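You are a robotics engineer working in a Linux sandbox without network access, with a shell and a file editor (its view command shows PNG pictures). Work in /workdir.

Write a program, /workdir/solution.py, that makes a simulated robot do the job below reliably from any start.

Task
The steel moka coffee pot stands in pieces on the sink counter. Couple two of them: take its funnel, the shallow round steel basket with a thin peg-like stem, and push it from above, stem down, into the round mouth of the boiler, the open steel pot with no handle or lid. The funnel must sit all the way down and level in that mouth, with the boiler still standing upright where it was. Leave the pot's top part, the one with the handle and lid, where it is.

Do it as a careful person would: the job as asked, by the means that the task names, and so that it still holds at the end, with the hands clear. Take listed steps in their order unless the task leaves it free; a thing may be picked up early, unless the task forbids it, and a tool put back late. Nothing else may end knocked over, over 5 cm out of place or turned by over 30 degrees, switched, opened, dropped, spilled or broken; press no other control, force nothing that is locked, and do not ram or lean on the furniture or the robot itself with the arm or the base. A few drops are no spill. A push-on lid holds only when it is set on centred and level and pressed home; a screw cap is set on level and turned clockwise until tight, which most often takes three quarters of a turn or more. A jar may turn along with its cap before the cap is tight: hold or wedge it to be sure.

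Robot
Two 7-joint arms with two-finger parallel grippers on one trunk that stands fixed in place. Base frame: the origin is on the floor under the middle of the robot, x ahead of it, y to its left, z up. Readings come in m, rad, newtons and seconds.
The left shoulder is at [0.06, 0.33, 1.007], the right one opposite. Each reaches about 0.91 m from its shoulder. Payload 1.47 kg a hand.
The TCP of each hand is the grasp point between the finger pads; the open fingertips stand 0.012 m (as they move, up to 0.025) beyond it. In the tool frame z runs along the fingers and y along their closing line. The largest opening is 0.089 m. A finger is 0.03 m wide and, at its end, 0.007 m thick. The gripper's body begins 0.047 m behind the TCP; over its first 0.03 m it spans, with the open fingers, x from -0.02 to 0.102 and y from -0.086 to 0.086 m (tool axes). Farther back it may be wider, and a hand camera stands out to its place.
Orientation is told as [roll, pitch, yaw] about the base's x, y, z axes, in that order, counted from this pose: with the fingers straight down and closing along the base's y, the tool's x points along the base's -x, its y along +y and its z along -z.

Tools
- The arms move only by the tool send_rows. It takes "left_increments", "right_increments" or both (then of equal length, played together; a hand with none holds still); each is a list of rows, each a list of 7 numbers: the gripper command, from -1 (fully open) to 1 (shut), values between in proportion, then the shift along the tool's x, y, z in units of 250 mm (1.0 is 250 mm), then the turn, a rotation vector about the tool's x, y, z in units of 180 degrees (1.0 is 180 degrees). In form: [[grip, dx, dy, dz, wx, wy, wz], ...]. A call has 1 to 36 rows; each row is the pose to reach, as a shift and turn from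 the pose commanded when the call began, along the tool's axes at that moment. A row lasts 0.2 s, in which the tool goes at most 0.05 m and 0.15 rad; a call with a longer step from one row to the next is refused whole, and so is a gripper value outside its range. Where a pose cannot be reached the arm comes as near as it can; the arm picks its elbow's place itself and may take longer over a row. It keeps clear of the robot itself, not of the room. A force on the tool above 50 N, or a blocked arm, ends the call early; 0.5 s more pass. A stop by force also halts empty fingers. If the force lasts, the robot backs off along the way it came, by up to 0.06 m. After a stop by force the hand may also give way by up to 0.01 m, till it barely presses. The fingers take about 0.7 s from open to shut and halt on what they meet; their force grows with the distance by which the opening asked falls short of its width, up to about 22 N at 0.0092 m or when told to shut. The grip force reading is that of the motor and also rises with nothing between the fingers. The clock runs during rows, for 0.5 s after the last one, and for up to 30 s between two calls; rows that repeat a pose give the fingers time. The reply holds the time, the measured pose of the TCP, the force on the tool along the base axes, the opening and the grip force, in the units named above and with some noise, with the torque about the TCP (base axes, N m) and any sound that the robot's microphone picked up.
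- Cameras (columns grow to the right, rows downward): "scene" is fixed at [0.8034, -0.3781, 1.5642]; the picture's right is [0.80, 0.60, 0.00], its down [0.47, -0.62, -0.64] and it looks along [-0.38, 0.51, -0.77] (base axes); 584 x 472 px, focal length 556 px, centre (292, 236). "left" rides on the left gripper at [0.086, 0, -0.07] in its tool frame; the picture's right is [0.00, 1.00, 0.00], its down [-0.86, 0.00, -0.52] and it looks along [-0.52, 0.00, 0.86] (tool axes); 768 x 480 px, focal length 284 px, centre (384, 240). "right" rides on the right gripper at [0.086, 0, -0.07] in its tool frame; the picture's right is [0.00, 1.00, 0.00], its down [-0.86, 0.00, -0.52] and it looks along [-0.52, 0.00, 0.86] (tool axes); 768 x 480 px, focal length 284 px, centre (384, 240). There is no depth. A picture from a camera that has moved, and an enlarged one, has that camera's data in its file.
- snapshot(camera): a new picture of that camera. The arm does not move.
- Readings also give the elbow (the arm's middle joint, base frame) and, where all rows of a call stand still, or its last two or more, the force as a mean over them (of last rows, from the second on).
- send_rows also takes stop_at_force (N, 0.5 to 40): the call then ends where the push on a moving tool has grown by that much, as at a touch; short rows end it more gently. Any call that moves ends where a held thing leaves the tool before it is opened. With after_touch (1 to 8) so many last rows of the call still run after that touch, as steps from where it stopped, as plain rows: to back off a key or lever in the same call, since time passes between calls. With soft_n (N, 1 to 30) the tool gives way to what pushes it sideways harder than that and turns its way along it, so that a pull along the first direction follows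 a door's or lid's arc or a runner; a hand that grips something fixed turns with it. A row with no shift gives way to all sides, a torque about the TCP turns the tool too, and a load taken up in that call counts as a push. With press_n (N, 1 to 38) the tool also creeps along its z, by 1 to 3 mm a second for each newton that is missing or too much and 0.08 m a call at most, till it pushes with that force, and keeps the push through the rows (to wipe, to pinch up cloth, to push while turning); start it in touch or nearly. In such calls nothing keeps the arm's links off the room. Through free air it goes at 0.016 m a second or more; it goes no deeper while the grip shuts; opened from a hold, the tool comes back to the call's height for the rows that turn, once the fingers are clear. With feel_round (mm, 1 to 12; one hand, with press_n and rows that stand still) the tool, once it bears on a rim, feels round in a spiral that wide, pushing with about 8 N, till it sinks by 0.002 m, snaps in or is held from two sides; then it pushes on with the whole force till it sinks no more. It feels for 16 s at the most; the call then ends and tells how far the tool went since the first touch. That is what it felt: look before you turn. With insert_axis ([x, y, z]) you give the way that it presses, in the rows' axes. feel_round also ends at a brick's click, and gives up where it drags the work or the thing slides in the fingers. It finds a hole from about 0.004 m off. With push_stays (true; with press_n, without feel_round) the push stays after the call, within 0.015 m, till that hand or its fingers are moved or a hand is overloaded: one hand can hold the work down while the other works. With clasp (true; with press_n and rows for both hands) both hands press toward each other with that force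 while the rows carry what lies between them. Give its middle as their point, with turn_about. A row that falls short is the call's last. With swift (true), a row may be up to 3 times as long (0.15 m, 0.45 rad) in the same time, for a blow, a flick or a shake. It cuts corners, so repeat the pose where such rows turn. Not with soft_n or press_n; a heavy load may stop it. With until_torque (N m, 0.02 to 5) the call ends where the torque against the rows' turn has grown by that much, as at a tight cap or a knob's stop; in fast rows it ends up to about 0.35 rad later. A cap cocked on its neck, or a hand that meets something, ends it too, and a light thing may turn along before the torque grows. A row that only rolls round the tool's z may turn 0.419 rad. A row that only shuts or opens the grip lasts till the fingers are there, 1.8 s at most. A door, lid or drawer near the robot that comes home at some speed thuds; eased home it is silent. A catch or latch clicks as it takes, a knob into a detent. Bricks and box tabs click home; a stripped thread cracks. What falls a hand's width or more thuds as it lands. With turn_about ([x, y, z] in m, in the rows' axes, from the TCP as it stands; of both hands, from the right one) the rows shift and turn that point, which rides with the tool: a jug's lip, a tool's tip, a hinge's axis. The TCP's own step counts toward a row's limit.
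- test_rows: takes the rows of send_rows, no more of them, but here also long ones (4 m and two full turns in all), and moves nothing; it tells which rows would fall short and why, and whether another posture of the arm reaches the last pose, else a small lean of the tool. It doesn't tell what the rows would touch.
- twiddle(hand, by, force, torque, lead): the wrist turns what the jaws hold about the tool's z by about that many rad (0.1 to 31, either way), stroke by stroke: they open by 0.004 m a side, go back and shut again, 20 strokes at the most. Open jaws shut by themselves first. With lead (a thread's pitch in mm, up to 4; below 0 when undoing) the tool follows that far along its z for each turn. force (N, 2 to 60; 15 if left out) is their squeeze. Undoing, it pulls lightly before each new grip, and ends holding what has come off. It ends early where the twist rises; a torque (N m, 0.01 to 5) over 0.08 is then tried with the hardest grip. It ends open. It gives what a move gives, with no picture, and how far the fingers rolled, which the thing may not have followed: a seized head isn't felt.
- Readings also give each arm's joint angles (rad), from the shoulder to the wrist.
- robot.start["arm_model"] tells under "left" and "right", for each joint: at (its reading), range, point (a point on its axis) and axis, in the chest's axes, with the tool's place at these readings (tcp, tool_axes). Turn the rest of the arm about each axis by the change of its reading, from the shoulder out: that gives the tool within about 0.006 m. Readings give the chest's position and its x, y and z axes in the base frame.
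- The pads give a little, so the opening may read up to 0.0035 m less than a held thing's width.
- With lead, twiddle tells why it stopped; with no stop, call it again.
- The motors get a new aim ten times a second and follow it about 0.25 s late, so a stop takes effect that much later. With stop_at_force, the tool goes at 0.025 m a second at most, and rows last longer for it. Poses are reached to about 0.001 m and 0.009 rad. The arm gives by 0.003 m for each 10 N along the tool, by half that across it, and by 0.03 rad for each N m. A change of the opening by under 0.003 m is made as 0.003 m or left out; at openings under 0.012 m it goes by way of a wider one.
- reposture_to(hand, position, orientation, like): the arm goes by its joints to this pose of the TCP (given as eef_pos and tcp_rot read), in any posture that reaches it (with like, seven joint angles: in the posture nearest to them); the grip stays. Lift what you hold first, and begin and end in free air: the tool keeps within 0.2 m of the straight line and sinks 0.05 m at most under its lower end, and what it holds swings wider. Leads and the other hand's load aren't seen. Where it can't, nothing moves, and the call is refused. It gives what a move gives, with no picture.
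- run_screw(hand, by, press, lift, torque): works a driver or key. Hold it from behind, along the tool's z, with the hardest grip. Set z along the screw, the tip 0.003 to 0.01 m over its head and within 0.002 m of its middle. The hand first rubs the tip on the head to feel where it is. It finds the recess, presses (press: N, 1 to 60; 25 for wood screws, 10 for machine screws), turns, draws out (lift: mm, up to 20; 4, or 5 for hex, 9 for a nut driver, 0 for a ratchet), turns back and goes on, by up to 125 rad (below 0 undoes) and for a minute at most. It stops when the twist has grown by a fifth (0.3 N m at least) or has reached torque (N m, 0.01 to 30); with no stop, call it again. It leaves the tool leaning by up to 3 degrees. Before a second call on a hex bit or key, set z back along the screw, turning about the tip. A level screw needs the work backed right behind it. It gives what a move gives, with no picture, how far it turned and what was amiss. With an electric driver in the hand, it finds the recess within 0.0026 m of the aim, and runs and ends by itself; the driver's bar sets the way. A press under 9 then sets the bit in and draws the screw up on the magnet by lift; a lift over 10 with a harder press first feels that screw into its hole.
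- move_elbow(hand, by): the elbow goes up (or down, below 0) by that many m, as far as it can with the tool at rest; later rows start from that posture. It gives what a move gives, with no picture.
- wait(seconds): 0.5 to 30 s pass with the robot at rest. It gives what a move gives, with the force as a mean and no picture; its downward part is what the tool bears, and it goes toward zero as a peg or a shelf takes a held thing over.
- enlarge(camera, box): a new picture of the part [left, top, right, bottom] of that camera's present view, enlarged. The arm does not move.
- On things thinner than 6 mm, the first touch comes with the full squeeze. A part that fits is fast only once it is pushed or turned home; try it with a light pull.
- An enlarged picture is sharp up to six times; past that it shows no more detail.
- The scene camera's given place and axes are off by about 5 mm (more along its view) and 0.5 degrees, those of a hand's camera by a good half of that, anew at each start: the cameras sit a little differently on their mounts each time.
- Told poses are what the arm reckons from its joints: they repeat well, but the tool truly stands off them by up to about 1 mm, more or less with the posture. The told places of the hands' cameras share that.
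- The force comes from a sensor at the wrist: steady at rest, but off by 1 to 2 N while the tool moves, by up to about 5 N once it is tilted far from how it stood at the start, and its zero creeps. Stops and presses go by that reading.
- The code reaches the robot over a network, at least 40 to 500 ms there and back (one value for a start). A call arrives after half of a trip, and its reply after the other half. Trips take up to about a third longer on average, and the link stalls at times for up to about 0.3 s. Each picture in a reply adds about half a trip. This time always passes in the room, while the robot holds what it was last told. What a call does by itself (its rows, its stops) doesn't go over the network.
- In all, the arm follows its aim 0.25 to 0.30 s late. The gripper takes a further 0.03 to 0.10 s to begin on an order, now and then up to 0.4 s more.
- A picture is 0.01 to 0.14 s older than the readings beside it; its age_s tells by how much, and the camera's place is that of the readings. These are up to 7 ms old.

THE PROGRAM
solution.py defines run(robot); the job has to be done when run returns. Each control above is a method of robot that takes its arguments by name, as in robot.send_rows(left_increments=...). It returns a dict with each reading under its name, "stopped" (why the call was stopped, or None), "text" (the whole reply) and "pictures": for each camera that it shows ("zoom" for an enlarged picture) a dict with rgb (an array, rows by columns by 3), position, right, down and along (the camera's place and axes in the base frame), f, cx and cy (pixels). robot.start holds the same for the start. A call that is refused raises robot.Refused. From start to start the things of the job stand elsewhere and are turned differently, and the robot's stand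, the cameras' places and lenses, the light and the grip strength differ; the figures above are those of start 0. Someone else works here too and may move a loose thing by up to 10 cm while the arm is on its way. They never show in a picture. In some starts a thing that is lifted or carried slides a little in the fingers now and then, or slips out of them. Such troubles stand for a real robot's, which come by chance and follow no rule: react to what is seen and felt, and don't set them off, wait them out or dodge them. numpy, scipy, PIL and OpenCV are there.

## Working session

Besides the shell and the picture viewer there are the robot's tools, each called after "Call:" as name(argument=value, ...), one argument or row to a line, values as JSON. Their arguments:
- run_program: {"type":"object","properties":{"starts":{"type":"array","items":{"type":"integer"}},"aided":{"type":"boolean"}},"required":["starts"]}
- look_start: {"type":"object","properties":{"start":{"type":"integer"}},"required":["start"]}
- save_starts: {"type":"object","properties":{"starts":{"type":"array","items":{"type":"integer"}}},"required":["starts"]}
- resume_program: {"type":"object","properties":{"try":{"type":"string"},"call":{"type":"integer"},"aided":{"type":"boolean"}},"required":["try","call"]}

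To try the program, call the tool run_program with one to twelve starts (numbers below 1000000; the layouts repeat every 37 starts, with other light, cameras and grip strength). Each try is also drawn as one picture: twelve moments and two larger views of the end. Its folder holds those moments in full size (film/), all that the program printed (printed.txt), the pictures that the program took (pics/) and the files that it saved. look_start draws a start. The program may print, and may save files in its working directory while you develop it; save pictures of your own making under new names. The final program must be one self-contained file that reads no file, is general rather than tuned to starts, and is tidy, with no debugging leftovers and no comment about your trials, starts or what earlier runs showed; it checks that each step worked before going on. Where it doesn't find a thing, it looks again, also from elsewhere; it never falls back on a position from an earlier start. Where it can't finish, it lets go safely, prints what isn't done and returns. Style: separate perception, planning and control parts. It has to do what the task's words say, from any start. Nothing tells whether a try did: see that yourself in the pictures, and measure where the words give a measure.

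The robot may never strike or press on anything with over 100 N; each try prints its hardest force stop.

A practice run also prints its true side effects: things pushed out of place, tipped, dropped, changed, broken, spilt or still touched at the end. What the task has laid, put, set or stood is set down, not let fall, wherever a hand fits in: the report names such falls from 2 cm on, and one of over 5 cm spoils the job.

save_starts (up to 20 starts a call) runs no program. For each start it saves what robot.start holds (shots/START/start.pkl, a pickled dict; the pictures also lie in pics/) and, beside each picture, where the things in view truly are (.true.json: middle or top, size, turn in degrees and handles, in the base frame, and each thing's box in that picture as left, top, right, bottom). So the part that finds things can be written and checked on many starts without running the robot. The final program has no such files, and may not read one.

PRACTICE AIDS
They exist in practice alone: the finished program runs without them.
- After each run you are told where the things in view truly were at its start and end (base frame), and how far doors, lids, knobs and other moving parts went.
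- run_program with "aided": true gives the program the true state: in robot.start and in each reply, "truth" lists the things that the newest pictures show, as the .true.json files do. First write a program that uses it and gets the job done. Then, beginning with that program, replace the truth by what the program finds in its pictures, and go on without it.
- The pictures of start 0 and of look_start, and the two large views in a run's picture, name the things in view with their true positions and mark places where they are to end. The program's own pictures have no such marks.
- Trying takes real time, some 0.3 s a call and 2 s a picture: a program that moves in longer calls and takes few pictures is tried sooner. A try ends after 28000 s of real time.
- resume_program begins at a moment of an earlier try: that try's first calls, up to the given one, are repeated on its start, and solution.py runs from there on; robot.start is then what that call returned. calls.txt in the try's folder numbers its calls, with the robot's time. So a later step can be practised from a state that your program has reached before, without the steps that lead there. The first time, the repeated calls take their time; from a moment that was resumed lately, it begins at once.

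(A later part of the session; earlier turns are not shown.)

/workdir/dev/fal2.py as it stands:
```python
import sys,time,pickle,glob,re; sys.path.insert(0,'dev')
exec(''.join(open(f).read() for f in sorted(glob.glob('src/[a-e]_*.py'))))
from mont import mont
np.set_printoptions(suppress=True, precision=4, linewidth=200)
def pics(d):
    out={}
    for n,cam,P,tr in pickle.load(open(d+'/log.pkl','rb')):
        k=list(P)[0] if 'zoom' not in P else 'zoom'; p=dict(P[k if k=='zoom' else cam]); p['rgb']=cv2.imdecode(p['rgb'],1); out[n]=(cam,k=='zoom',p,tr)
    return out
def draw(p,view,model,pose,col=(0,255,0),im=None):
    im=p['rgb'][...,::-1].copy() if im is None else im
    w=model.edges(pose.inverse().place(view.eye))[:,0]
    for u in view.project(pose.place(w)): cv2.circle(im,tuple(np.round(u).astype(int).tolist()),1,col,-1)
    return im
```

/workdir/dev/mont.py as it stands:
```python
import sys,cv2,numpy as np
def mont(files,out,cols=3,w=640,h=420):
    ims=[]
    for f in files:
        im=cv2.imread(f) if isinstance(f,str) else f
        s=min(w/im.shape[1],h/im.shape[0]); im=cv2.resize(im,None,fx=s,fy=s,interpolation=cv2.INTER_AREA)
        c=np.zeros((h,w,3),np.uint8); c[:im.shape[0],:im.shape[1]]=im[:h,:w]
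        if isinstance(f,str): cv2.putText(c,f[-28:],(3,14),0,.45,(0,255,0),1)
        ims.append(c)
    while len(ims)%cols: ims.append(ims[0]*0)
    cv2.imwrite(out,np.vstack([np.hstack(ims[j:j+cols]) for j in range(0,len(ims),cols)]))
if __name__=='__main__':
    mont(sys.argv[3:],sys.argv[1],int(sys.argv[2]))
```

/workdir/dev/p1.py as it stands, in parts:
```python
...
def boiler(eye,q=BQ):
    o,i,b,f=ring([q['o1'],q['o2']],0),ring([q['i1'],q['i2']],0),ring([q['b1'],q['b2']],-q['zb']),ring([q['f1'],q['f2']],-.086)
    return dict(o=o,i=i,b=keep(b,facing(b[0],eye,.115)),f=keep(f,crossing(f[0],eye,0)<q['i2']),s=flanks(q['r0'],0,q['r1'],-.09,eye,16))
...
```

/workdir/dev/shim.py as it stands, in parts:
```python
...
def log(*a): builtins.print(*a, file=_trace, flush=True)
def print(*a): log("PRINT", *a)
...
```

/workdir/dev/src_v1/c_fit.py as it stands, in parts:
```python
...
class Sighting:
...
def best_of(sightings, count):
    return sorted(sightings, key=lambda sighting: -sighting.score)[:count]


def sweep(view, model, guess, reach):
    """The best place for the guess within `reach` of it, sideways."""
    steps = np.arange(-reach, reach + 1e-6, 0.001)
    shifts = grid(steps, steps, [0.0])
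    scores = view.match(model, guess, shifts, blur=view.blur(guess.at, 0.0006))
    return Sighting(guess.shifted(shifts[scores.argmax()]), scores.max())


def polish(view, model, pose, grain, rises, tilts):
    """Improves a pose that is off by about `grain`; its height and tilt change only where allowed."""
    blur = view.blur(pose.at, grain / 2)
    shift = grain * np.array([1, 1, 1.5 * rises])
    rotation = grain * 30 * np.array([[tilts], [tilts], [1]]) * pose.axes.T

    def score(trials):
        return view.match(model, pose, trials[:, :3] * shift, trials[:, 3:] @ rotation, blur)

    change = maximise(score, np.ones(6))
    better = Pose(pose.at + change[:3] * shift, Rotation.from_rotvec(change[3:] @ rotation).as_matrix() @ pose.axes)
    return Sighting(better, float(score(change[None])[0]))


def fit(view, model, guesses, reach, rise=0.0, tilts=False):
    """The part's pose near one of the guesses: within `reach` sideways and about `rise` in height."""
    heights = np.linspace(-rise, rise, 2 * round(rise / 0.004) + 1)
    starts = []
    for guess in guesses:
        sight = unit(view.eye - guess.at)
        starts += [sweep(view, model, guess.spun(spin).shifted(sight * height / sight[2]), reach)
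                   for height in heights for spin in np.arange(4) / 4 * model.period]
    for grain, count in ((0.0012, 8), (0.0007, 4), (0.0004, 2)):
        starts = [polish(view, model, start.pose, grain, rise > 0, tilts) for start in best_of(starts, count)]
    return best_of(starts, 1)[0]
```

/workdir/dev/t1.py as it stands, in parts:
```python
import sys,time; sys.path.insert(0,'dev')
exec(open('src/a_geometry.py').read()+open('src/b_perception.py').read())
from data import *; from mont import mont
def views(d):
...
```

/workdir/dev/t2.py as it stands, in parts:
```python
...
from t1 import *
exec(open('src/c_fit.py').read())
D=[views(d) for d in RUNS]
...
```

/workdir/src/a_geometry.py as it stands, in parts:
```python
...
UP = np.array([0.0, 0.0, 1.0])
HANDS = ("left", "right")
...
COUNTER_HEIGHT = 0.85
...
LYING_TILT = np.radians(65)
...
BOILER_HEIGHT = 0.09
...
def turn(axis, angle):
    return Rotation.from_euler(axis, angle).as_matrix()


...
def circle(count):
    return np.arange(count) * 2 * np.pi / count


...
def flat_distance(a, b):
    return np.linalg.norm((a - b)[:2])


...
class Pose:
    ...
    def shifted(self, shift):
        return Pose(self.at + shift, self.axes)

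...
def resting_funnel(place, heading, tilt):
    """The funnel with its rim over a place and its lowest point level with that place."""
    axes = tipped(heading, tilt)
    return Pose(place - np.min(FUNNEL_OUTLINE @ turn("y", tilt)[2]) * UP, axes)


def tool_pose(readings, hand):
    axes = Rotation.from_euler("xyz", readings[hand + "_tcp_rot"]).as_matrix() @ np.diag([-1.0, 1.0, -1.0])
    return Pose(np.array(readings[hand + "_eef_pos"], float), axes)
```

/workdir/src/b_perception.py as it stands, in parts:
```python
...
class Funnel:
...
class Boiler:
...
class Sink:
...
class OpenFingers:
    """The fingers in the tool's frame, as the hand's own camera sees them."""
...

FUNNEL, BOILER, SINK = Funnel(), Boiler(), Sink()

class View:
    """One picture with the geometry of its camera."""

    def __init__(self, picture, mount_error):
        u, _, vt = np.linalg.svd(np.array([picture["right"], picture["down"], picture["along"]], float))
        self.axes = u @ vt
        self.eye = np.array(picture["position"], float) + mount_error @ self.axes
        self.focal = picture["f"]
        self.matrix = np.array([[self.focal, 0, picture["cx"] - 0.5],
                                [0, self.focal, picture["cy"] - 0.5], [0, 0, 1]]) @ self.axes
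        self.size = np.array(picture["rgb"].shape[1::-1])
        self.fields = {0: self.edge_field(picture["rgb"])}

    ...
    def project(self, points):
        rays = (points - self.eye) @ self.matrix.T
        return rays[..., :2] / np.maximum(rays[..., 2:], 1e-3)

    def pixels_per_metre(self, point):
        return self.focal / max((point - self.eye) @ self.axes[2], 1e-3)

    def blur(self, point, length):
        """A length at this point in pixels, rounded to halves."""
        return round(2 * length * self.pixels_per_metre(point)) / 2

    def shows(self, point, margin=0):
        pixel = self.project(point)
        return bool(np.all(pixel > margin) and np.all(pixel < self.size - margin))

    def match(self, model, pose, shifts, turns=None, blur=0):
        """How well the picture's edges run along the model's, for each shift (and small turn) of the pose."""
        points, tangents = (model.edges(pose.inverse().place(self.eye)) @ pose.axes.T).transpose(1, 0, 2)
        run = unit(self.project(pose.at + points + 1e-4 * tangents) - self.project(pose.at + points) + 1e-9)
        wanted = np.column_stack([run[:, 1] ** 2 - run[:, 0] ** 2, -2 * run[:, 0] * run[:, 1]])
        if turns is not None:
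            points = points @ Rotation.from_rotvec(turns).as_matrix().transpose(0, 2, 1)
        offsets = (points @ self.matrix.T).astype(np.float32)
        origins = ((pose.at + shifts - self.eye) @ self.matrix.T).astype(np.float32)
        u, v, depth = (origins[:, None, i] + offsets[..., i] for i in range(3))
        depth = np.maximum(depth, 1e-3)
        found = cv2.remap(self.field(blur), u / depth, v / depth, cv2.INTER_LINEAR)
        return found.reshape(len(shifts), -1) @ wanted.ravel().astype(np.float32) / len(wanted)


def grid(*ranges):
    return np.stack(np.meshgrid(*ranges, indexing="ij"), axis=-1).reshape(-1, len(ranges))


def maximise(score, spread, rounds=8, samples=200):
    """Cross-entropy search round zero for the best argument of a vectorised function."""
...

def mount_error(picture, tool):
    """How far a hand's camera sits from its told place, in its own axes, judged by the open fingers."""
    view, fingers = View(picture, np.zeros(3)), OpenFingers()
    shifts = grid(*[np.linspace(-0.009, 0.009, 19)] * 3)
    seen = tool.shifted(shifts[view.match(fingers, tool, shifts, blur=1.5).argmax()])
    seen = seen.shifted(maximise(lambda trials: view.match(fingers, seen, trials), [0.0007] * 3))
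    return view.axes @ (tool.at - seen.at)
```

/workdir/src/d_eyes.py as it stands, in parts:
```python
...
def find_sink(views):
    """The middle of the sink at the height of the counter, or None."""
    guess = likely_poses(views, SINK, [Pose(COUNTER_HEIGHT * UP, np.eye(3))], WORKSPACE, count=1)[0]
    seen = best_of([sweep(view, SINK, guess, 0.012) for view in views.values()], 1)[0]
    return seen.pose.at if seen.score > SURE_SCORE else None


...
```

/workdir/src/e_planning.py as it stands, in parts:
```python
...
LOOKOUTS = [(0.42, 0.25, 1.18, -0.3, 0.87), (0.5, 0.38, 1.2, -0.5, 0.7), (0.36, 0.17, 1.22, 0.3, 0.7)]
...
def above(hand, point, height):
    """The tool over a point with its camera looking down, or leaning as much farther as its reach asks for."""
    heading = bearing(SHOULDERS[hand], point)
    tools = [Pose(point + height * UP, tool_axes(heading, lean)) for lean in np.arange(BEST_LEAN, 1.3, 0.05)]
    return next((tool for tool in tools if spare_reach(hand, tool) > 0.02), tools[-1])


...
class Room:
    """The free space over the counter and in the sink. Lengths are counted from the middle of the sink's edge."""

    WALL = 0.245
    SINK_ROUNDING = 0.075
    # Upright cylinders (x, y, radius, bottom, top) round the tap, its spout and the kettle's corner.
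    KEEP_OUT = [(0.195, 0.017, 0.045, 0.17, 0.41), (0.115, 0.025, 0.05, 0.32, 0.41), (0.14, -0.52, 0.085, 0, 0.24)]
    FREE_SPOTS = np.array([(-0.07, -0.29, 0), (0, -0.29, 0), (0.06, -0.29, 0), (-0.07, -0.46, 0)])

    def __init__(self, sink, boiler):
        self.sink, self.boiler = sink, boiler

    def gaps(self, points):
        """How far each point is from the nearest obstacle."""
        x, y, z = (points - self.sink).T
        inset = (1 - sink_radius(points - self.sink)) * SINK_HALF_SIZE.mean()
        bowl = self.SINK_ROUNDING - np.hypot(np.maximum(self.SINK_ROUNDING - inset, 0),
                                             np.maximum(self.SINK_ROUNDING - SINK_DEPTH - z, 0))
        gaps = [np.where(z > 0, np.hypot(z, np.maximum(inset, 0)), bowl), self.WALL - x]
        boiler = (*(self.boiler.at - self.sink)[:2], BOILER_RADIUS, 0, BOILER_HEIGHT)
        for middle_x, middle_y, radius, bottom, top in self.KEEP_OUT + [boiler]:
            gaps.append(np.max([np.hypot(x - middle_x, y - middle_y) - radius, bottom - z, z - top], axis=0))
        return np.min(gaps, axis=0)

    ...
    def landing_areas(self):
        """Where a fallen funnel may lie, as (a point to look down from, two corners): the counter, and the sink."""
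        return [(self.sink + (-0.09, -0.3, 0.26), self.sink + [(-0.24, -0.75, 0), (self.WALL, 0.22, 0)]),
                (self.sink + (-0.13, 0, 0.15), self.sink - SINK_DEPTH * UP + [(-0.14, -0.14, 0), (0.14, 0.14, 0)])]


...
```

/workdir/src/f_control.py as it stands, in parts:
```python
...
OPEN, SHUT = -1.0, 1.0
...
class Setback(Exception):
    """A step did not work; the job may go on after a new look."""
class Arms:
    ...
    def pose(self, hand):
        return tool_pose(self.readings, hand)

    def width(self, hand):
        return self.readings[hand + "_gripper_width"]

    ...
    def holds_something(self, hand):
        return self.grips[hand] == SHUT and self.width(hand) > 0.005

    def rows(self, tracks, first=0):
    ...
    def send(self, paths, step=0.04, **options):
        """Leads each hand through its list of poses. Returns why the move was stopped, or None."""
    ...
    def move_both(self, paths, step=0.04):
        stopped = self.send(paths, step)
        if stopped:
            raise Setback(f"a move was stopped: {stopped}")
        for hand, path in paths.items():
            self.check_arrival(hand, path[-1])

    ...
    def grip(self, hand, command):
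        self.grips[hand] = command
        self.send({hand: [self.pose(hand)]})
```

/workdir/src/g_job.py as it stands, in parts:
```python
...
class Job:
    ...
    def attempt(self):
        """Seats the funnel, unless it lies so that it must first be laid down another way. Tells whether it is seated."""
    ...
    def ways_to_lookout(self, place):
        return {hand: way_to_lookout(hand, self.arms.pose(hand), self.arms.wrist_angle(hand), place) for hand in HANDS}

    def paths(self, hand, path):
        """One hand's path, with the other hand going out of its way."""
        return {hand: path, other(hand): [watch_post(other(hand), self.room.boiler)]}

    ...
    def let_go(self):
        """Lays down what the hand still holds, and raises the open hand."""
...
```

```bash
cd /workdir; python - <<'E'
import re
def sub(f,a,b):
    s=open(f).read(); assert s.count(a)==1,(f,a,s.count(a)); open(f,'w').write(s.replace(a,b))
sub('src/b_perception.py','''        """How well the picture's edges run along the model's, for each shift (and small turn) of the pose."""''',
'''        """How well the picture's edges run along the model's, for each shift (and small turn) of the pose.

        All directions count about alike, so that one long straight edge cannot pass for a part.
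        """''')
sub('src/b_perception.py','''        if turns is not None:
''','''        rarity = 1 / np.square(1 + wanted @ wanted.T).sum(axis=1, keepdims=True)
        wanted = (wanted * rarity / rarity.sum()).astype(np.float32)
        if turns is not None:
''')
sub('src/b_perception.py','''@ wanted.ravel().astype(np.float32) / len(wanted)''','''@ wanted.ravel()''')
sub('src/d_eyes.py','''    seen = best_of([sweep(view, SINK, guess, 0.012) for view in views.values()], 1)[0]
''','''    nearest = min(views.values(), key=lambda view: np.linalg.norm(view.eye - guess.at))
    seen = sweep(nearest, SINK, guess, 0.012)
''')
sub('src/e_planning.py','''SINK_HALF_SIZE.mean()
''','''SINK_HALF_SIZE.mean() - self.SINK_LIP
''')
sub('src/e_planning.py','''    SINK_ROUNDING = 0.075
''','''    SINK_LIP, SINK_ROUNDING = 0.006, 0.07
''')
sub('src/f_control.py','''        return self.grips[hand] == SHUT and self.width(hand) > 0.005
''','''        """Lets fingers that are told to shut come to rest, and tells whether something is between them."""
        if self.grips[hand] == OPEN:
            return False
        self.grip(hand, SHUT)
        return self.width(hand) > 0.005
''')
E
cat > dev/x8.py <<'E'

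SAVE = True
def _drop(self, *a):
    arms = self.arms; s = arms.robot.start
    rng = np.random.default_rng(int(abs(s["left_eef_pos"][0] * 1e4 + s["right_eef_pos"][2] * 1e6)))
    t = self.tool; at = t.at * [1, 1, 0]; u = rng.random()
    if self.hand == "left" and u < 0.4: at = (self.room.sink + [rng.uniform(-.09, .05), rng.uniform(-.14, -.0), 0]) * [1, 1, 0]
    elif u > .75: at = (at + self.room.boiler.at * [1, 1, 0]) / 2
    arms.send({self.hand: [t.shifted(at - t.at * [1, 1, 0]), Pose(at + (0.95 + (rng.uniform(0.01, .1) if u < .75 else .1)) * UP, Rotation.from_rotvec(rng.normal(0, .15, 3)).as_matrix() @ t.axes)]})
    arms.grip(self.hand, OPEN); arms.robot.wait(seconds=2)
    raise Setback("INJECTED DROP")
Job.insert = _drop
POINTS = [(-.09,-.30,.26),(-.17,-.17,.24),(-.18,-.45,.26),(-.02,-.16,.24),(-.13,0,.15),(-.05,-.09,.13),(-.06,.08,.13),(-.15,-.09,.13)]
def run(robot):
    job = Job(robot)
    try: job.attempt()
    except Setback as e: print(e)
    job.let_go(); job.arms.move_both(job.ways_to_lookout(LOOKOUTS[0])); LOG.clear()
    for p in POINTS:
        log("VP", job.arms.send(job.paths("left", [above("left", job.room.sink + p, 0)]))); robot.snapshot(camera="left")
    log("ERR", {k: v.tolist() for k, v in job.eyes.errors.items()}); log("SINK", job.room.sink.tolist())
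E
dev/build.sh dev dev/x8.py
```

```text
1102 solution.py
```

Call:
run_program(
  starts=[130,131,132,133,134,135,136,137,138,139,140,141],
  aided=true,
)

```text
start 130: the program ran to its end; ended at 63 s after 49 calls; force stops 0; side effects: none; picture: runs/022_start130/film.png
truly, at the start (base frame, m): moka funnel middle [0.66, 0.069, 0.893], turned 5.0 degrees; sponge middle [0.581, -0.379, 0.87]; moka pot middle [0.693, -0.107, 0.895], turned -154.0 degrees; moka lid middle [0.75, -0.3, 0.976], turned to -0.0 degrees (shut 0.0, open 100.0)
truly, at the end (base frame, m): moka funnel middle [0.689, -0.013, 0.874], turned 31.0 degrees; coffee bean jar lid middle [0.56, -0.76, 0.964], turned -90.0 degrees; sponge middle [0.581, -0.379, 0.87]; coffee bean jar middle [0.56, -0.76, 0.909], turned -90.0 degrees
truly, parts that move: moka lid turns from 0 (shut) to 100 (open) degrees: -0 at the start, -0 to -0 on the way, -0 at the end; kettle switch turns from 0 (shut) to 14 (open) degrees: 0 at the start, 0 to 0 on the way, 0 at the end; sink tap turns from 0 (shut) to 120 (open) degrees: 0 at the start, 0 to 0 on the way, 0 at the end

start 131: the program ran to its end; ended at 56 s after 47 calls; force stops 0; side effects: none; picture: runs/022_start131/film.png
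truly, at the start (base frame, m): moka funnel middle [0.668, -0.034, 0.893], turned -69.0 degrees; sponge middle [0.631, -0.529, 0.87]
truly, at the end (base frame, m): moka funnel middle [0.658, 0.023, 0.874], turned -43.0 degrees; sponge middle [0.631, -0.529, 0.87]
truly, parts that move: moka lid turns from 0 (shut) to 100 (open) degrees: -0 at the start, -0 to -0 on the way, -0 at the end; kettle lid turns from 0 (shut) to 82 (open) degrees: -0 at the start, -0 to -0 on the way, -0 at the end; kettle switch turns from 0 (shut) to 14 (open) degrees: 0 at the start, 0 to 0 on the way, 0 at the end; sink tap turns from 0 (shut) to 120 (open) degrees: 0 at the start, 0 to 0 on the way, 0 at the end

start 132: the program ran to its end; ended at 73 s after 49 calls; force stops 0; side effects: none; picture: runs/022_start132/film.png
truly, at the start (base frame, m): moka funnel middle [0.85, 0.102, 0.893], turned -89.0 degrees; moka pot top [0.617, -0.216, 0.854], turned 22.0 degrees; moka pot middle [0.617, -0.216, 0.895], turned 22.0 degrees; burner cap middle [0.535, 0.95, 0.877], turned -90.0 degrees; copper kettle lid middle [0.75, 0.945, 1.027], turned 30.0 degrees; sponge middle [0.531, -0.479, 0.87]; front right burner knob middle [0.396, 0.885, 0.785], turned to 0.0 degrees (shut 0.0, open 160.0); copper kettle middle [0.737, 0.937, 1.001], turned 30.0 degrees; right pan support middle [0.647, 0.953, 0.877], turned -90.0 degrees; moka lid middle [0.7, -0.4, 0.976], turned to -0.0 degrees (shut 0.0, open 100.0)
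truly, at the end (base frame, m): moka funnel middle [0.773, 0.403, 0.738], turned 9.0 degrees; moka pot top [0.617, -0.216, 0.854], turned 22.0 degrees; sink tap middle [0.853, 0.36, 1.053], turned to 0.0 degrees (shut 0.0, open 120.0); sponge middle [0.531, -0.479, 0.87]; moka lid middle [0.7, -0.4, 0.976], turned to -0.0 degrees (shut 0.0, open 100.0)
truly, parts that move: front right burner knob turns from 0 (shut) to 160 (open) degrees: 0 at the start, 0 to 0 on the way, 0 at the end; moka lid turns from 0 (shut) to 100 (open) degrees: -0 at the start, -0 to -0 on the way, -0 at the end; kettle lid turns from 0 (shut) to 82 (open) degrees: -0 at the start, -0 to -0 on the way, -0 at the end; kettle switch turns from 0 (shut) to 14 (open) degrees: 0 at the start, 0 to 0 on the way, 0 at the end; sink tap turns from 0 (shut) to 120 (open) degrees: 0 at the start, 0 to 0 on the way, 0 at the end

start 133: the program ran to its end; ended at 63 s after 48 calls; force stops 0; side effects: none; picture: runs/022_start133/film.png
truly, at the start (base frame, m): moka funnel middle [0.677, 0.159, 0.893], turned -141.0 degrees; moka pot top [0.733, -0.19, 0.854], turned -30.0 degrees
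truly, at the end (base frame, m): moka funnel middle [0.771, 0.151, 0.874], turned -31.0 degrees; moka pot top [0.733, -0.19, 0.854], turned -30.0 degrees; sponge middle [0.631, -0.429, 0.87]
truly, parts that move: moka lid turns from 0 (shut) to 100 (open) degrees: -0 at the start, -0 to -0 on the way, -0 at the end; kettle lid turns from 0 (shut) to 82 (open) degrees: -0 at the start, -0 to -0 on the way, -0 at the end; kettle switch turns from 0 (shut) to 14 (open) degrees: 0 at the start, 0 to 0 on the way, 0 at the end; sink tap turns from 0 (shut) to 120 (open) degrees: 0 at the start, 0 to 0 on the way, 0 at the end

start 134: the program ran to its end; ended at 63 s after 49 calls; force stops 0; side effects: none; picture: runs/022_start134/film.png
truly, at the start (base frame, m): moka funnel middle [0.642, 0.052, 0.893], turned 1.0 degrees; sponge middle [0.581, -0.379, 0.87]; moka pot middle [0.682, -0.117, 0.895], turned 155.0 degrees; moka lid middle [0.75, -0.3, 0.976], turned to -0.0 degrees (shut 0.0, open 100.0)
truly, at the end (base frame, m): moka funnel middle [0.541, -0.19, 0.874], turned 135.0 degrees; coffee bean jar lid middle [0.56, -0.76, 0.964], turned -90.0 degrees; sponge middle [0.581, -0.379, 0.87]; coffee bean jar middle [0.56, -0.76, 0.909], turned -90.0 degrees
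truly, parts that move: moka lid turns from 0 (shut) to 100 (open) degrees: -0 at the start, -0 to -0 on the way, -0 at the end; kettle switch turns from 0 (shut) to 14 (open) degrees: 0 at the start, 0 to 0 on the way, 0 at the end; sink tap turns from 0 (shut) to 120 (open) degrees: 0 at the start, 0 to 0 on the way, 0 at the end

start 135: the program ran to its end; ended at 66 s after 48 calls; force stops 0; side effects: none; picture: runs/022_start135/film.png
truly, at the start (base frame, m): moka funnel middle [0.699, 0.032, 0.893], turned -113.0 degrees; moka pot top [0.737, -0.151, 0.854], turned -123.0 degrees
truly, at the end (base frame, m): moka funnel middle [0.72, 0.039, 0.874], turned -110.0 degrees; moka pot top [0.737, -0.151, 0.854], turned -123.0 degrees; sponge middle [0.631, -0.479, 0.87]; moka pot middle [0.737, -0.151, 0.895], turned -123.0 degrees
truly, parts that move: kettle lid turns from 0 (shut) to 82 (open) degrees: -0 at the start, -0 to -0 on the way, -0 at the end; moka lid turns from 0 (shut) to 100 (open) degrees: -0 at the start, -0 to -0 on the way, -0 at the end; kettle switch turns from 0 (shut) to 14 (open) degrees: 0 at the start, 0 to 0 on the way, 0 at the end; sink tap turns from 0 (shut) to 120 (open) degrees: 0 at the start, 0 to 0 on the way, 0 at the end

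start 136: the program ran to its end; ended at 79 s after 49 calls; force stops 0; side effects: none; picture: runs/022_start136/film.png
truly, at the start (base frame, m): moka funnel middle [0.734, 0.011, 0.893], turned -85.0 degrees; sponge middle [0.531, -0.479, 0.87]; moka pot middle [0.647, -0.134, 0.895], turned -13.0 degrees; moka lid middle [0.7, -0.4, 0.976], turned to -0.0 degrees (shut 0.0, open 100.0); moka top middle [0.725, -0.4, 0.909], turned 0.0 degrees
truly, at the end (base frame, m): moka funnel middle [0.776, 0.309, 0.738], turned -170.0 degrees; sink tap middle [0.853, 0.36, 1.053], turned to 0.0 degrees (shut 0.0, open 120.0); sponge middle [0.531, -0.479, 0.87]; moka pot middle [0.647, -0.134, 0.895], turned -13.0 degrees; moka lid middle [0.7, -0.4, 0.976], turned to -0.0 degrees (shut 0.0, open 100.0)
truly, parts that move: moka lid turns from 0 (shut) to 100 (open) degrees: -0 at the start, -0 to -0 on the way, -0 at the end; kettle lid turns from 0 (shut) to 82 (open) degrees: -0 at the start, -0 to -0 on the way, -0 at the end; kettle switch turns from 0 (shut) to 14 (open) degrees: 0 at the start, 0 to 0 on the way, 0 at the end; sink tap turns from 0 (shut) to 120 (open) degrees: 0 at the start, 0 to 0 on the way, 0 at the end

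start 137: the program ran to its end; ended at 71 s after 49 calls; force stops 0; side effects: none; picture: runs/022_start137/film.png
truly, at the start (base frame, m): moka funnel middle [0.708, 0.238, 0.893], turned 41.0 degrees; moka pot middle [0.708, 0.045, 0.895], turned -72.0 degrees
truly, at the end (base frame, m): moka funnel middle [0.579, 0.142, 0.893], turned -104.0 degrees; moka pot middle [0.708, 0.045, 0.895], turned -72.0 degrees; coffee bean jar lid middle [0.61, -0.71, 0.964], turned -90.0 degrees; coffee bean jar middle [0.61, -0.71, 0.909], turned -90.0 degrees
truly, parts that move: moka lid turns from 0 (shut) to 100 (open) degrees: -0 at the start, -0 to -0 on the way, -0 at the end; kettle lid turns from 0 (shut) to 82 (open) degrees: -0 at the start, -0 to -0 on the way, -0 at the end; kettle switch turns from 0 (shut) to 14 (open) degrees: 0 at the start, 0 to 0 on the way, 0 at the end; sink tap turns from 0 (shut) to 120 (open) degrees: 0 at the start, 0 to 0 on the way, 0 at the end

start 138: the program ran to its end; ended at 71 s after 49 calls; force stops 0; side effects: none; picture: runs/022_start138/film.png
truly, at the start (base frame, m): moka funnel middle [0.673, 0.112, 0.893], turned 15.0 degrees; moka pot middle [0.702, -0.072, 0.895], turned 104.0 degrees; sponge middle [0.581, -0.479, 0.87]; moka lid middle [0.75, -0.4, 0.976], turned to -0.0 degrees (shut 0.0, open 100.0); moka top middle [0.775, -0.4, 0.909], turned 0.0 degrees
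truly, at the end (base frame, m): moka funnel middle [0.723, 0.312, 0.738], turned 163.0 degrees; moka pot top [0.702, -0.072, 0.854], turned 104.0 degrees; moka pot middle [0.702, -0.072, 0.895], turned 104.0 degrees; sponge middle [0.581, -0.479, 0.87]
truly, parts that move: moka lid turns from 0 (shut) to 100 (open) degrees: -0 at the start, -0 to -0 on the way, -0 at the end; kettle switch turns from 0 (shut) to 14 (open) degrees: 0 at the start, 0 to 0 on the way, 0 at the end; sink tap turns from 0 (shut) to 120 (open) degrees: 0 at the start, 0 to 0 on the way, 0 at the end

start 139: the program ran to its end; ended at 65 s after 49 calls; force stops 0; side effects: none; picture: runs/022_start139/film.png
truly, at the start (base frame, m): moka funnel middle [0.733, 0.108, 0.893], turned 41.0 degrees; moka pot middle [0.6, -0.073, 0.895], turned 70.0 degrees; moka lid middle [0.65, -0.4, 0.976], turned to -0.0 degrees (shut 0.0, open 100.0); sponge middle [0.481, -0.479, 0.87]; kettle lid middle [0.784, -0.178, 1.065], turned to -0.0 degrees (shut 0.0, open 82.0); moka top middle [0.675, -0.4, 0.909], turned 0.0 degrees; electric kettle middle [0.789, -0.205, 0.966], turned -80.0 degrees; kettle base middle [0.782, -0.174, 0.862], turned -80.0 degrees; blue cloth middle [0.78, -0.175, 0.851], its own corners [[0.677, -0.275, 0.851], [0.874, -0.28, 0.851], [0.88, -0.082, 0.853], [0.683, -0.076, 0.851]], 100% lying open; kettle switch middle [0.802, -0.277, 0.889], turned to 0.0 degrees (shut 0.0, open 14.0)
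truly, at the end (base frame, m): moka funnel middle [0.684, 0.43, 0.741], turned -20.0 degrees; moka pot top [0.6, -0.073, 0.854], turned 70.0 degrees; sponge middle [0.481, -0.479, 0.87]; moka pot middle [0.6, -0.073, 0.895], turned 70.0 degrees; moka lid middle [0.65, -0.4, 0.976], turned to -0.0 degrees (shut 0.0, open 100.0); water jug middle [0.616, -0.7, 0.925], turned 0.0 degrees; moka top middle [0.675, -0.4, 0.909], turned 0.0 degrees; immersion heater middle [0.648, -0.58, 0.867], turned 180.0 degrees
truly, parts that move: moka lid turns from 0 (shut) to 100 (open) degrees: -0 at the start, -0 to -0 on the way, -0 at the end; kettle lid turns from 0 (shut) to 82 (open) degrees: -0 at the start, -0 to -0 on the way, -0 at the end; kettle switch turns from 0 (shut) to 14 (open) degrees: 0 at the start, 0 to 0 on the way, 0 at the end; sink tap turns from 0 (shut) to 120 (open) degrees: 0 at the start, 0 to 0 on the way, 0 at the end

start 140: the program ran to its end; ended at 72 s after 49 calls; force stops 0; side effects: none; picture: runs/022_start140/film.png
truly, at the start (base frame, m): moka funnel middle [0.737, 0.108, 0.893], turned 170.0 degrees; moka pot middle [0.629, -0.06, 0.895], turned 95.0 degrees; moka lid middle [0.7, -0.35, 0.976], turned to -0.0 degrees (shut 0.0, open 100.0); sponge middle [0.531, -0.429, 0.87]
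truly, at the end (base frame, m): moka funnel middle [0.704, 0.424, 0.738], turned 78.0 degrees; sink tap middle [0.853, 0.41, 1.053], turned to 0.0 degrees (shut 0.0, open 120.0); sponge middle [0.531, -0.429, 0.87]; moka pot middle [0.629, -0.06, 0.895], turned 95.0 degrees; coffee bean jar lid middle [0.51, -0.81, 0.964], turned -90.0 degrees; moka lid middle [0.7, -0.35, 0.976], turned to -0.0 degrees (shut 0.0, open 100.0); water jug middle [0.666, -0.65, 0.925], turned 0.0 degrees
truly, parts that move: moka lid turns from 0 (shut) to 100 (open) degrees: -0 at the start, -0 to -0 on the way, -0 at the end; kettle lid turns from 0 (shut) to 82 (open) degrees: -0 at the start, -0 to -0 on the way, -0 at the end; kettle switch turns from 0 (shut) to 14 (open) degrees: 0 at the start, 0 to 0 on the way, 0 at the end; sink tap turns from 0 (shut) to 120 (open) degrees: 0 at the start, 0 to 0 on the way, 0 at the end

start 141: the program ran to its end; ended at 66 s after 49 calls; force stops 0; side effects: none; picture: runs/022_start141/film.png
truly, at the start (base frame, m): moka funnel middle [0.595, 0.02, 0.893], turned -70.0 degrees; moka pot middle [0.432, -0.042, 0.895], turned 163.0 degrees; kettle lid middle [0.634, -0.228, 1.065], turned to -0.0 degrees (shut 0.0, open 82.0); sink tap middle [0.653, 0.31, 1.053], turned to 0.0 degrees (shut 0.0, open 120.0); electric kettle middle [0.639, -0.255, 0.966], turned -80.0 degrees; moka lid middle [0.5, -0.45, 0.976], turned to -0.0 degrees (shut 0.0, open 100.0); kettle base middle [0.632, -0.224, 0.862], turned -80.0 degrees; blue cloth middle [0.63, -0.225, 0.851], its own corners [[0.527, -0.325, 0.851], [0.724, -0.33, 0.851], [0.73, -0.132, 0.853], [0.533, -0.126, 0.851]], 100% lying open; moka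 top middle [0.525, -0.45, 0.909], turned 0.0 degrees
truly, at the end (base frame, m): moka funnel middle [0.455, 0.231, 0.757], turned -59.0 degrees; moka pot top [0.432, -0.042, 0.854], turned 163.0 degrees; moka lid middle [0.5, -0.45, 0.976], turned to -0.0 degrees (shut 0.0, open 100.0); moka pot middle [0.432, -0.042, 0.895], turned 163.0 degrees; sponge middle [0.331, -0.529, 0.87]; sink tap middle [0.653, 0.31, 1.053], turned to 0.0 degrees (shut 0.0, open 120.0); moka top middle [0.525, -0.45, 0.909], turned 0.0 degrees; immersion heater middle [0.498, -0.63, 0.867], turned 180.0 degrees; water jug middle [0.466, -0.75, 0.925], turned 0.0 degrees; kettle lid middle [0.634, -0.228, 1.065], turned to -0.0 degrees (shut 0.0, open 82.0); kettle base plug middle [0.738, -0.51, 1.0], turned -90.0 degrees
truly, parts that move: kettle lid turns from 0 (shut) to 82 (open) degrees: -0 at the start, -0 to -0 on the way, -0 at the end; sink tap turns from 0 (shut) to 120 (open) degrees: 0 at the start, 0 to 0 on the way, 0 at the end; moka lid turns from 0 (shut) to 100 (open) degrees: -0 at the start, -0 to -0 on the way, -0 at the end; kettle switch turns from 0 (shut) to 14 (open) degrees: 0 at the start, 0 to 0 on the way, 0 at the end
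```

```bash
cd /workdir; cp -r src dev/src_v2; python - <<'E'
def sub(f,a,b):
    s=open(f).read(); assert s.count(a)==1,(f,a,s.count(a)); open(f,'w').write(s.replace(a,b))
sub('src/b_perception.py','''    def __init__(self, picture, mount_error):
''','''    def __init__(self, camera, picture, mount_error):
        self.camera = camera
''')
sub('src/b_perception.py','''def mount_error(picture, tool):
    """How far a hand's camera sits from its told place, in its own axes, judged by the open fingers."""
    view, fingers = View(picture, np.zeros(3)), OpenFingers()
    shifts = grid(*[np.linspace(-0.009, 0.009, 19)] * 3)
    seen = tool.shifted(shifts[view.match(fingers, tool, shifts, blur=1.5).argmax()])
    seen = seen.shifted(maximise(lambda trials: view.match(fingers, seen, trials), [0.0007] * 3))
''','''def mount_error(readings, hand):
    """How far a hand's camera sits from its told place, in its own axes, judged by the open fingers."""
    view, tool = View(hand, readings["pictures"][hand], np.zeros(3)), tool_pose(readings, hand)
    shifts = grid(*[np.linspace(-0.009, 0.009, 19)] * 3)
    seen = tool.shifted(shifts[view.match(FINGERS, tool, shifts, blur=1.5).argmax()])
    seen = seen.shifted(maximise(lambda trials: view.match(FINGERS, seen, trials), [0.0007] * 3))
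''')
sub('src/b_perception.py','FUNNEL, BOILER, SINK = Funnel(), Boiler(), Sink()','FUNNEL, BOILER, SINK, FINGERS = Funnel(), Boiler(), Sink(), OpenFingers()')
sub('src/c_fit.py','''def polish(view, model, pose, grain, rises, tilts):''','''def polish(views, model, pose, grain, rises, tilts):''')
sub('src/c_fit.py','''    blur = view.blur(pose.at, grain / 2)
''','')
sub('src/c_fit.py','''        return view.match(model, pose, trials[:, :3] * shift, trials[:, 3:] @ rotation, blur)
''','''        shifts, turns = trials[:, :3] * shift, trials[:, 3:] @ rotation
        return np.mean([view.match(model, pose, shifts, turns, view.blur(pose.at, grain / 2)) for view in views], axis=0)
''')
sub('src/c_fit.py','polish(view, model, start.pose','polish([view], model, start.pose')
E
cat > src/d_eyes.py <<'E'


SURE_SCORE, FAIR_SCORE = 0.5, 0.4
WORKSPACE = ((0.2, -0.6), (1.1, 0.7))
UPRIGHT_FUNNEL = [resting_funnel(COUNTER_HEIGHT * UP, 0, 0)]
UPRIGHT_BOILER = [Pose((COUNTER_HEIGHT + BOILER_HEIGHT) * UP, turn("z", share * BOILER.period))
                  for share in np.arange(3) / 3]


def score_map(view, model, rest, xs, ys, tile=32):
    """The match of a resting pose at each place of a grid, allowing for the camera's error."""
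    scores = np.zeros((len(xs), len(ys)), np.float32)
    for i in range(0, len(xs), tile):
        for j in range(0, len(ys), tile):
            places = grid(xs[i:i + tile], ys[j:j + tile], [0.0])
            middle = places.mean(axis=0)
            if view.shows(rest.at + middle, margin=-40):
                patch = scores[i:i + tile, j:j + tile]
                patch[:] = view.match(model, rest.shifted(middle), places - middle, blur=1).reshape(patch.shape)
    return ndimage.maximum_filter(scores, 5 if view.camera in HANDS else 9)


def likely_poses(views, model, rests, corners, count):
    """The resting poses between two corners that the views support best together, each at a place of its own."""
    xs, ys = (np.arange(corners[0][i], corners[1][i], 0.003) for i in range(2))
    totals = np.array([sum(score_map(view, model, rest, xs, ys) for view in views) for rest in rests])
    poses = []
    for _ in range(count):
        peak = np.argwhere(totals == totals.max())
        which, (i, j) = peak[0, 0], np.round(np.median(peak[:, 1:], axis=0)).astype(int)
        poses.append(rests[which].shifted(np.array([xs[i], ys[j], 0])))
        totals[:, max(i - 8, 0):i + 9, max(j - 8, 0):j + 9] = 0
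    return poses


def find_sink(views):
    """The middle of the sink at the height of the counter, or None."""
    guess = likely_poses(views, SINK, [Pose(COUNTER_HEIGHT * UP, np.eye(3))], WORKSPACE, count=1)[0]
    nearest = min(views, key=lambda view: np.linalg.norm(view.eye - guess.at))
    seen = sweep(nearest, SINK, guess, 0.012)
    return seen.pose.at if seen.score > SURE_SCORE else None


def fallen_funnels(views, corners):
    ways = [(0, 0), (0, np.pi)] + [(heading, LYING_TILT) for heading in circle(36)]
    rests = [resting_funnel(corners[0][2] * UP, *way) for way in ways]
    poses = [pose for rest in rests for pose in likely_poses(views, FUNNEL, [rest], corners, count=3)]
    for grain, kept in ((0.003, 50), (0.0015, 20), (0.0007, 20)):
        sightings = best_of([polish(views, FUNNEL, pose, grain, True, True) for pose in poses], kept)
        poses = [seen.pose for seen in sightings]
    return sightings


class Eyes:
    """Takes the pictures and finds the parts in them."""

    def __init__(self, robot):
        self.robot = robot
        self.errors = {hand: mount_error(robot.start, hand) for hand in HANDS} | {"scene": np.zeros(3)}

    def look(self, camera):
        return View(camera, self.robot.snapshot(camera=camera)["pictures"][camera], self.errors[camera])

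    def close_up(self, view, point):
        """The view itself if the point is near, else an enlargement round that point."""
        scale = view.pixels_per_metre(point)
        if scale > 1500:
            return view
        half = 0.08 * scale * np.array([[-1], [1]])
        box = np.clip(view.project(point) + half, 0, view.size).astype(int).ravel().tolist()
        picture = self.robot.enlarge(camera=view.camera, box=box)["pictures"]["zoom"]
        return View(view.camera, picture, self.errors[view.camera])

    def track(self, view, model, guesses, reach, rise=0.0, tilts=False):
        """Fits a part near the guesses in a camera's present view."""
        if not view.shows(guesses[0].at, margin=5):
            return Sighting(guesses[0], 0.0)
        return fit(self.close_up(view, guesses[0].at), model, guesses, reach, rise, tilts)

    def search(self, views, model, rests):
        """Where on the counter the part stands, or None. The hands' cameras are the more exact ones."""
        for guess in likely_poses(views, model, rests, WORKSPACE, count=4):
            sightings = {view.camera: self.track(view, model, [guess], 0.02, 0.004) for view in views}
            sure = {camera: seen for camera, seen in sightings.items() if seen.score > SURE_SCORE}
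            if sure:
                return best_of([seen for camera, seen in sure.items() if camera in HANDS] or sure.values(), 1)[0].pose
        return None


class Watch:
    """Tells from cameras that stand still whether the boiler stays in its place while the hand hides it."""

    def __init__(self, eyes, cameras, boiler):
        self.eyes = eyes
        sightings = {camera: eyes.track(eyes.look(camera), BOILER, [boiler], 0.02, 0.008) for camera in cameras}
        self.first = {camera: seen for camera, seen in sightings.items() if seen.score > FAIR_SCORE}

    def sees_no_change(self):
        for camera, first in self.first.items():
            seen = self.eyes.track(self.eyes.look(camera), BOILER, [first.pose], 0.012)
            if seen.score > 0.3 * first.score and flat_distance(seen.pose.at, first.pose.at) < 0.002:
                return True
        return not self.first
E
cat > dev/t13.py <<'E'
exec(open('dev/fal2.py').read())
pairs=eval(sys.argv[1])
for d in sorted(glob.glob('runs/022_*')):
    P=pics(d); T=open(d+'/trace.txt').read(); err=np.array(eval(re.search('ERR (.*)',T)[1])['left']); sink=np.array(eval(re.search('SINK (.*)',T)[1]))
    V=[View('left',P[n][2],err) for n in sorted(P)]; tr=P[max(P)][3]['f']; c=np.array(tr['centre']); line=f"{d[-3:]} {(c-sink).round(2)} t{tr['tilt']:3d}"
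    for pr in pairs:
        t=time.time(); C=fallen_funnels([V[i] for i in pr],Room(sink,None).landing_areas()[int(pr[0]>3)][1])
        e=np.array([np.linalg.norm(s.pose.at-.043*s.pose.z-c) for s in C]); sc=np.array([s.score for s in C])
        line+=f" | T {max(sc[e<.015],default=0):.2f} F {max(sc[e>=.025],default=0):.2f} e{e[0]*1e3:3.0f}"
    print(line,f'{time.time()-t:.0f}s',flush=True)
E
export OMP_NUM_THREADS=1 OPENBLAS_NUM_THREADS=1; python dev/t13.py "[(0,1),(0,2),(3,2)]" > a.txt & python dev/t13.py "[(4,5),(4,6),(5,6),(7,6)]" > b.txt; wait; cat a.txt b.txt; grep -h VP runs/022_*/trace.txt | sort | uniq -c
```

```text
130 [-0.06 -0.46  0.02] t 65 | T 0.68 F 0.45 e  2 | T 0.78 F 0.49 e  2 | T 0.77 F 0.48 e  3 9s
131 [-0.13 -0.27  0.02] t 65 | T 0.55 F 0.35 e  3 | T 0.39 F 0.45 e342 | T 0.00 F 0.36 e313 9s
132 [ 0.08  0.06 -0.11] t 65 | T 0.00 F 0.39 e663 | T 0.00 F 0.51 e662 | T 0.00 F 0.40 e519 9s
133 [-0.02 -0.24  0.02] t 65 | T 0.73 F 0.38 e  2 | T 0.65 F 0.50 e  2 | T 0.61 F 0.33 e  1 9s
134 [-0.2  -0.64  0.02] t 65 | T 0.53 F 0.43 e  3 | T 0.72 F 0.53 e  2 | T 0.41 F 0.36 e  4 9s
135 [-0.08 -0.31  0.02] t 65 | T 0.62 F 0.41 e  2 | T 0.59 F 0.43 e  2 | T 0.58 F 0.42 e  2 8s
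136 [ 0.08 -0.04 -0.11] t 65 | T 0.00 F 0.37 e532 | T 0.00 F 0.41 e341 | T 0.00 F 0.34 e475 8s
137 [-0.21 -0.35  0.04] t180 | T 0.52 F 0.34 e  1 | T 0.80 F 0.52 e  1 | T 0.00 F 0.35 e 16 7s
138 [-0.02 -0.03 -0.11] t 65 | T 0.00 F 0.41 e422 | T 0.00 F 0.41 e675 | T 0.00 F 0.41 e414 7s
139 [ 0.04  0.08 -0.11] t 71 | T 0.00 F 0.48 e537 | T 0.00 F 0.46 e540 | T 0.00 F 0.42 e539 7s
140 [ 0.01  0.03 -0.11] t 65 | T 0.00 F 0.37 e526 | T 0.00 F 0.42 e528 | T 0.00 F 0.34 e595 7s
141 [-0.04 -0.06 -0.09] t  0 | T 0.00 F 0.44 e320 | T 0.00 F 0.43 e701 | T 0.00 F 0.38 e461 6s
130 [-0.06 -0.46  0.02] t 65 | T 0.00 F 0.41 e419 | T 0.00 F 0.43 e538 | T 0.00 F 0.43 e450 | T 0.00 F 0.38 e536 4s
131 [-0.13 -0.27  0.02] t 65 | T 0.00 F 0.37 e398 | T 0.00 F 0.41 e349 | T 0.00 F 0.43 e297 | T 0.00 F 0.38 e353 4s
132 [ 0.08  0.06 -0.11] t 65 | T 0.71 F 0.42 e  2 | T 0.72 F 0.40 e  3 | T 0.73 F 0.45 e  2 | T 0.74 F 0.39 e  2 4s
133 [-0.02 -0.24  0.02] t 65 | T 0.00 F 0.42 e214 | T 0.00 F 0.39 e322 | T 0.00 F 0.44 e259 | T 0.00 F 0.36 e333 4s
134 [-0.2  -0.64  0.02] t 65 | T 0.00 F 0.39 e802 | T 0.00 F 0.41 e783 | T 0.00 F 0.41 e775 | T 0.00 F 0.39 e772 4s
135 [-0.08 -0.31  0.02] t 65 | T 0.00 F 0.41 e281 | T 0.00 F 0.42 e420 | T 0.00 F 0.47 e322 | T 0.00 F 0.39 e387 4s
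136 [ 0.08 -0.04 -0.11] t 65 | T 0.75 F 0.38 e  3 | T 0.80 F 0.40 e  2 | T 0.84 F 0.47 e  2 | T 0.84 F 0.39 e  2 4s
137 [-0.21 -0.35  0.04] t180 | T 0.00 F 0.38 e365 | T 0.00 F 0.43 e433 | T 0.00 F 0.39 e385 | T 0.00 F 0.38 e547 4s
138 [-0.02 -0.03 -0.11] t 65 | T 0.78 F 0.45 e  1 | T 0.77 F 0.43 e  1 | T 0.74 F 0.45 e  1 | T 0.85 F 0.43 e  1 4s
139 [ 0.04  0.08 -0.11] t 71 | T 0.79 F 0.56 e  2 | T 0.61 F 0.44 e  3 | T 0.64 F 0.49 e  2 | T 0.69 F 0.44 e  3 3s
140 [ 0.01  0.03 -0.11] t 65 | T 0.85 F 0.48 e  2 | T 0.87 F 0.61 e  2 | T 0.77 F 0.53 e  2 | T 0.84 F 0.42 e  2 4s
141 [-0.04 -0.06 -0.09] t  0 | T 0.75 F 0.51 e  1 | T 0.64 F 0.51 e  3 | T 0.71 F 0.51 e  2 | T 0.65 F 0.37 e  1 4s
     96 VP None
```

```bash
cd /workdir; export OMP_NUM_THREADS=1 OPENBLAS_NUM_THREADS=1; python dev/t13.py "[(0,1,2),(0,2,3)]" > a.txt & python dev/t13.py "[(4,5,6),(7,5,6),(0,1,2,3)]" > b.txt; wait; paste a.txt <(cut -c29- b.txt); cat > dev/v3.py <<'E'
exec(open('dev/fal2.py').read())
P=pics('runs/022_start131'); ims=[P[n][2]['rgb'][...,::-1] for n in sorted(P)]
mont(ims[:7]+[ims[7]],'m.png',3,560,350)
E
python dev/v3.py
```

```text
130 [-0.06 -0.46  0.02] t 65 | T 0.74 F 0.40 e  2 | T 0.71 F 0.41 e  3 14s	 | T 0.00 F 0.34 e447 | T 0.00 F 0.33 e477 | T 0.70 F 0.38 e  3 18s
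131 [-0.13 -0.27  0.02] t 65 | T 0.43 F 0.36 e  4 | T 0.36 F 0.31 e  4 13s	 | T 0.00 F 0.33 e303 | T 0.00 F 0.33 e414 | T 0.39 F 0.29 e  4 18s
132 [ 0.08  0.06 -0.11] t 65 | T 0.00 F 0.41 e663 | T 0.00 F 0.34 e564 13s	 | T 0.71 F 0.31 e  2 | T 0.73 F 0.40 e  2 | T 0.00 F 0.33 e564 17s
133 [-0.02 -0.24  0.02] t 65 | T 0.68 F 0.37 e  2 | T 0.65 F 0.34 e  2 13s	 | T 0.00 F 0.30 e232 | T 0.00 F 0.36 e235 | T 0.65 F 0.30 e  1 19s
134 [-0.2  -0.64  0.02] t 65 | T 0.56 F 0.43 e  2 | T 0.52 F 0.36 e  2 16s	 | T 0.00 F 0.35 e778 | T 0.00 F 0.35 e775 | T 0.45 F 0.32 e  2 20s
135 [-0.08 -0.31  0.02] t 65 | T 0.56 F 0.36 e  2 | T 0.60 F 0.36 e  2 15s	 | T 0.00 F 0.35 e423 | T 0.00 F 0.37 e321 | T 0.58 F 0.34 e  2 17s
136 [ 0.08 -0.04 -0.11] t 65 | T 0.00 F 0.34 e494 | T 0.00 F 0.34 e496 12s	 | T 0.79 F 0.35 e  3 | T 0.82 F 0.36 e  2 | T 0.00 F 0.31 e493 18s
137 [-0.21 -0.35  0.04] t180 | T 0.62 F 0.32 e  1 | T 0.53 F 0.33 e  1 14s	 | T 0.00 F 0.34 e484 | T 0.00 F 0.36 e428 | T 0.46 F 0.29 e  1 19s
138 [-0.02 -0.03 -0.11] t 65 | T 0.00 F 0.39 e424 | T 0.00 F 0.39 e422 14s	 | T 0.76 F 0.42 e  1 | T 0.79 F 0.48 e  1 | T 0.00 F 0.37 e422 18s
139 [ 0.04  0.08 -0.11] t 71 | T 0.00 F 0.41 e540 | T 0.00 F 0.41 e537 13s	 | T 0.68 F 0.39 e  2 | T 0.73 F 0.44 e  2 | T 0.00 F 0.40 e537 16s
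140 [ 0.01  0.03 -0.11] t 65 | T 0.00 F 0.35 e523 | T 0.00 F 0.36 e529 12s	 | T 0.83 F 0.44 e  2 | T 0.81 F 0.39 e  2 | T 0.00 F 0.34 e525 16s
141 [-0.04 -0.06 -0.09] t  0 | T 0.00 F 0.33 e314 | T 0.00 F 0.35 e498 13s	 | T 0.70 F 0.44 e  2 | T 0.71 F 0.48 e  1 | T 0.00 F 0.32 e312 13s
```

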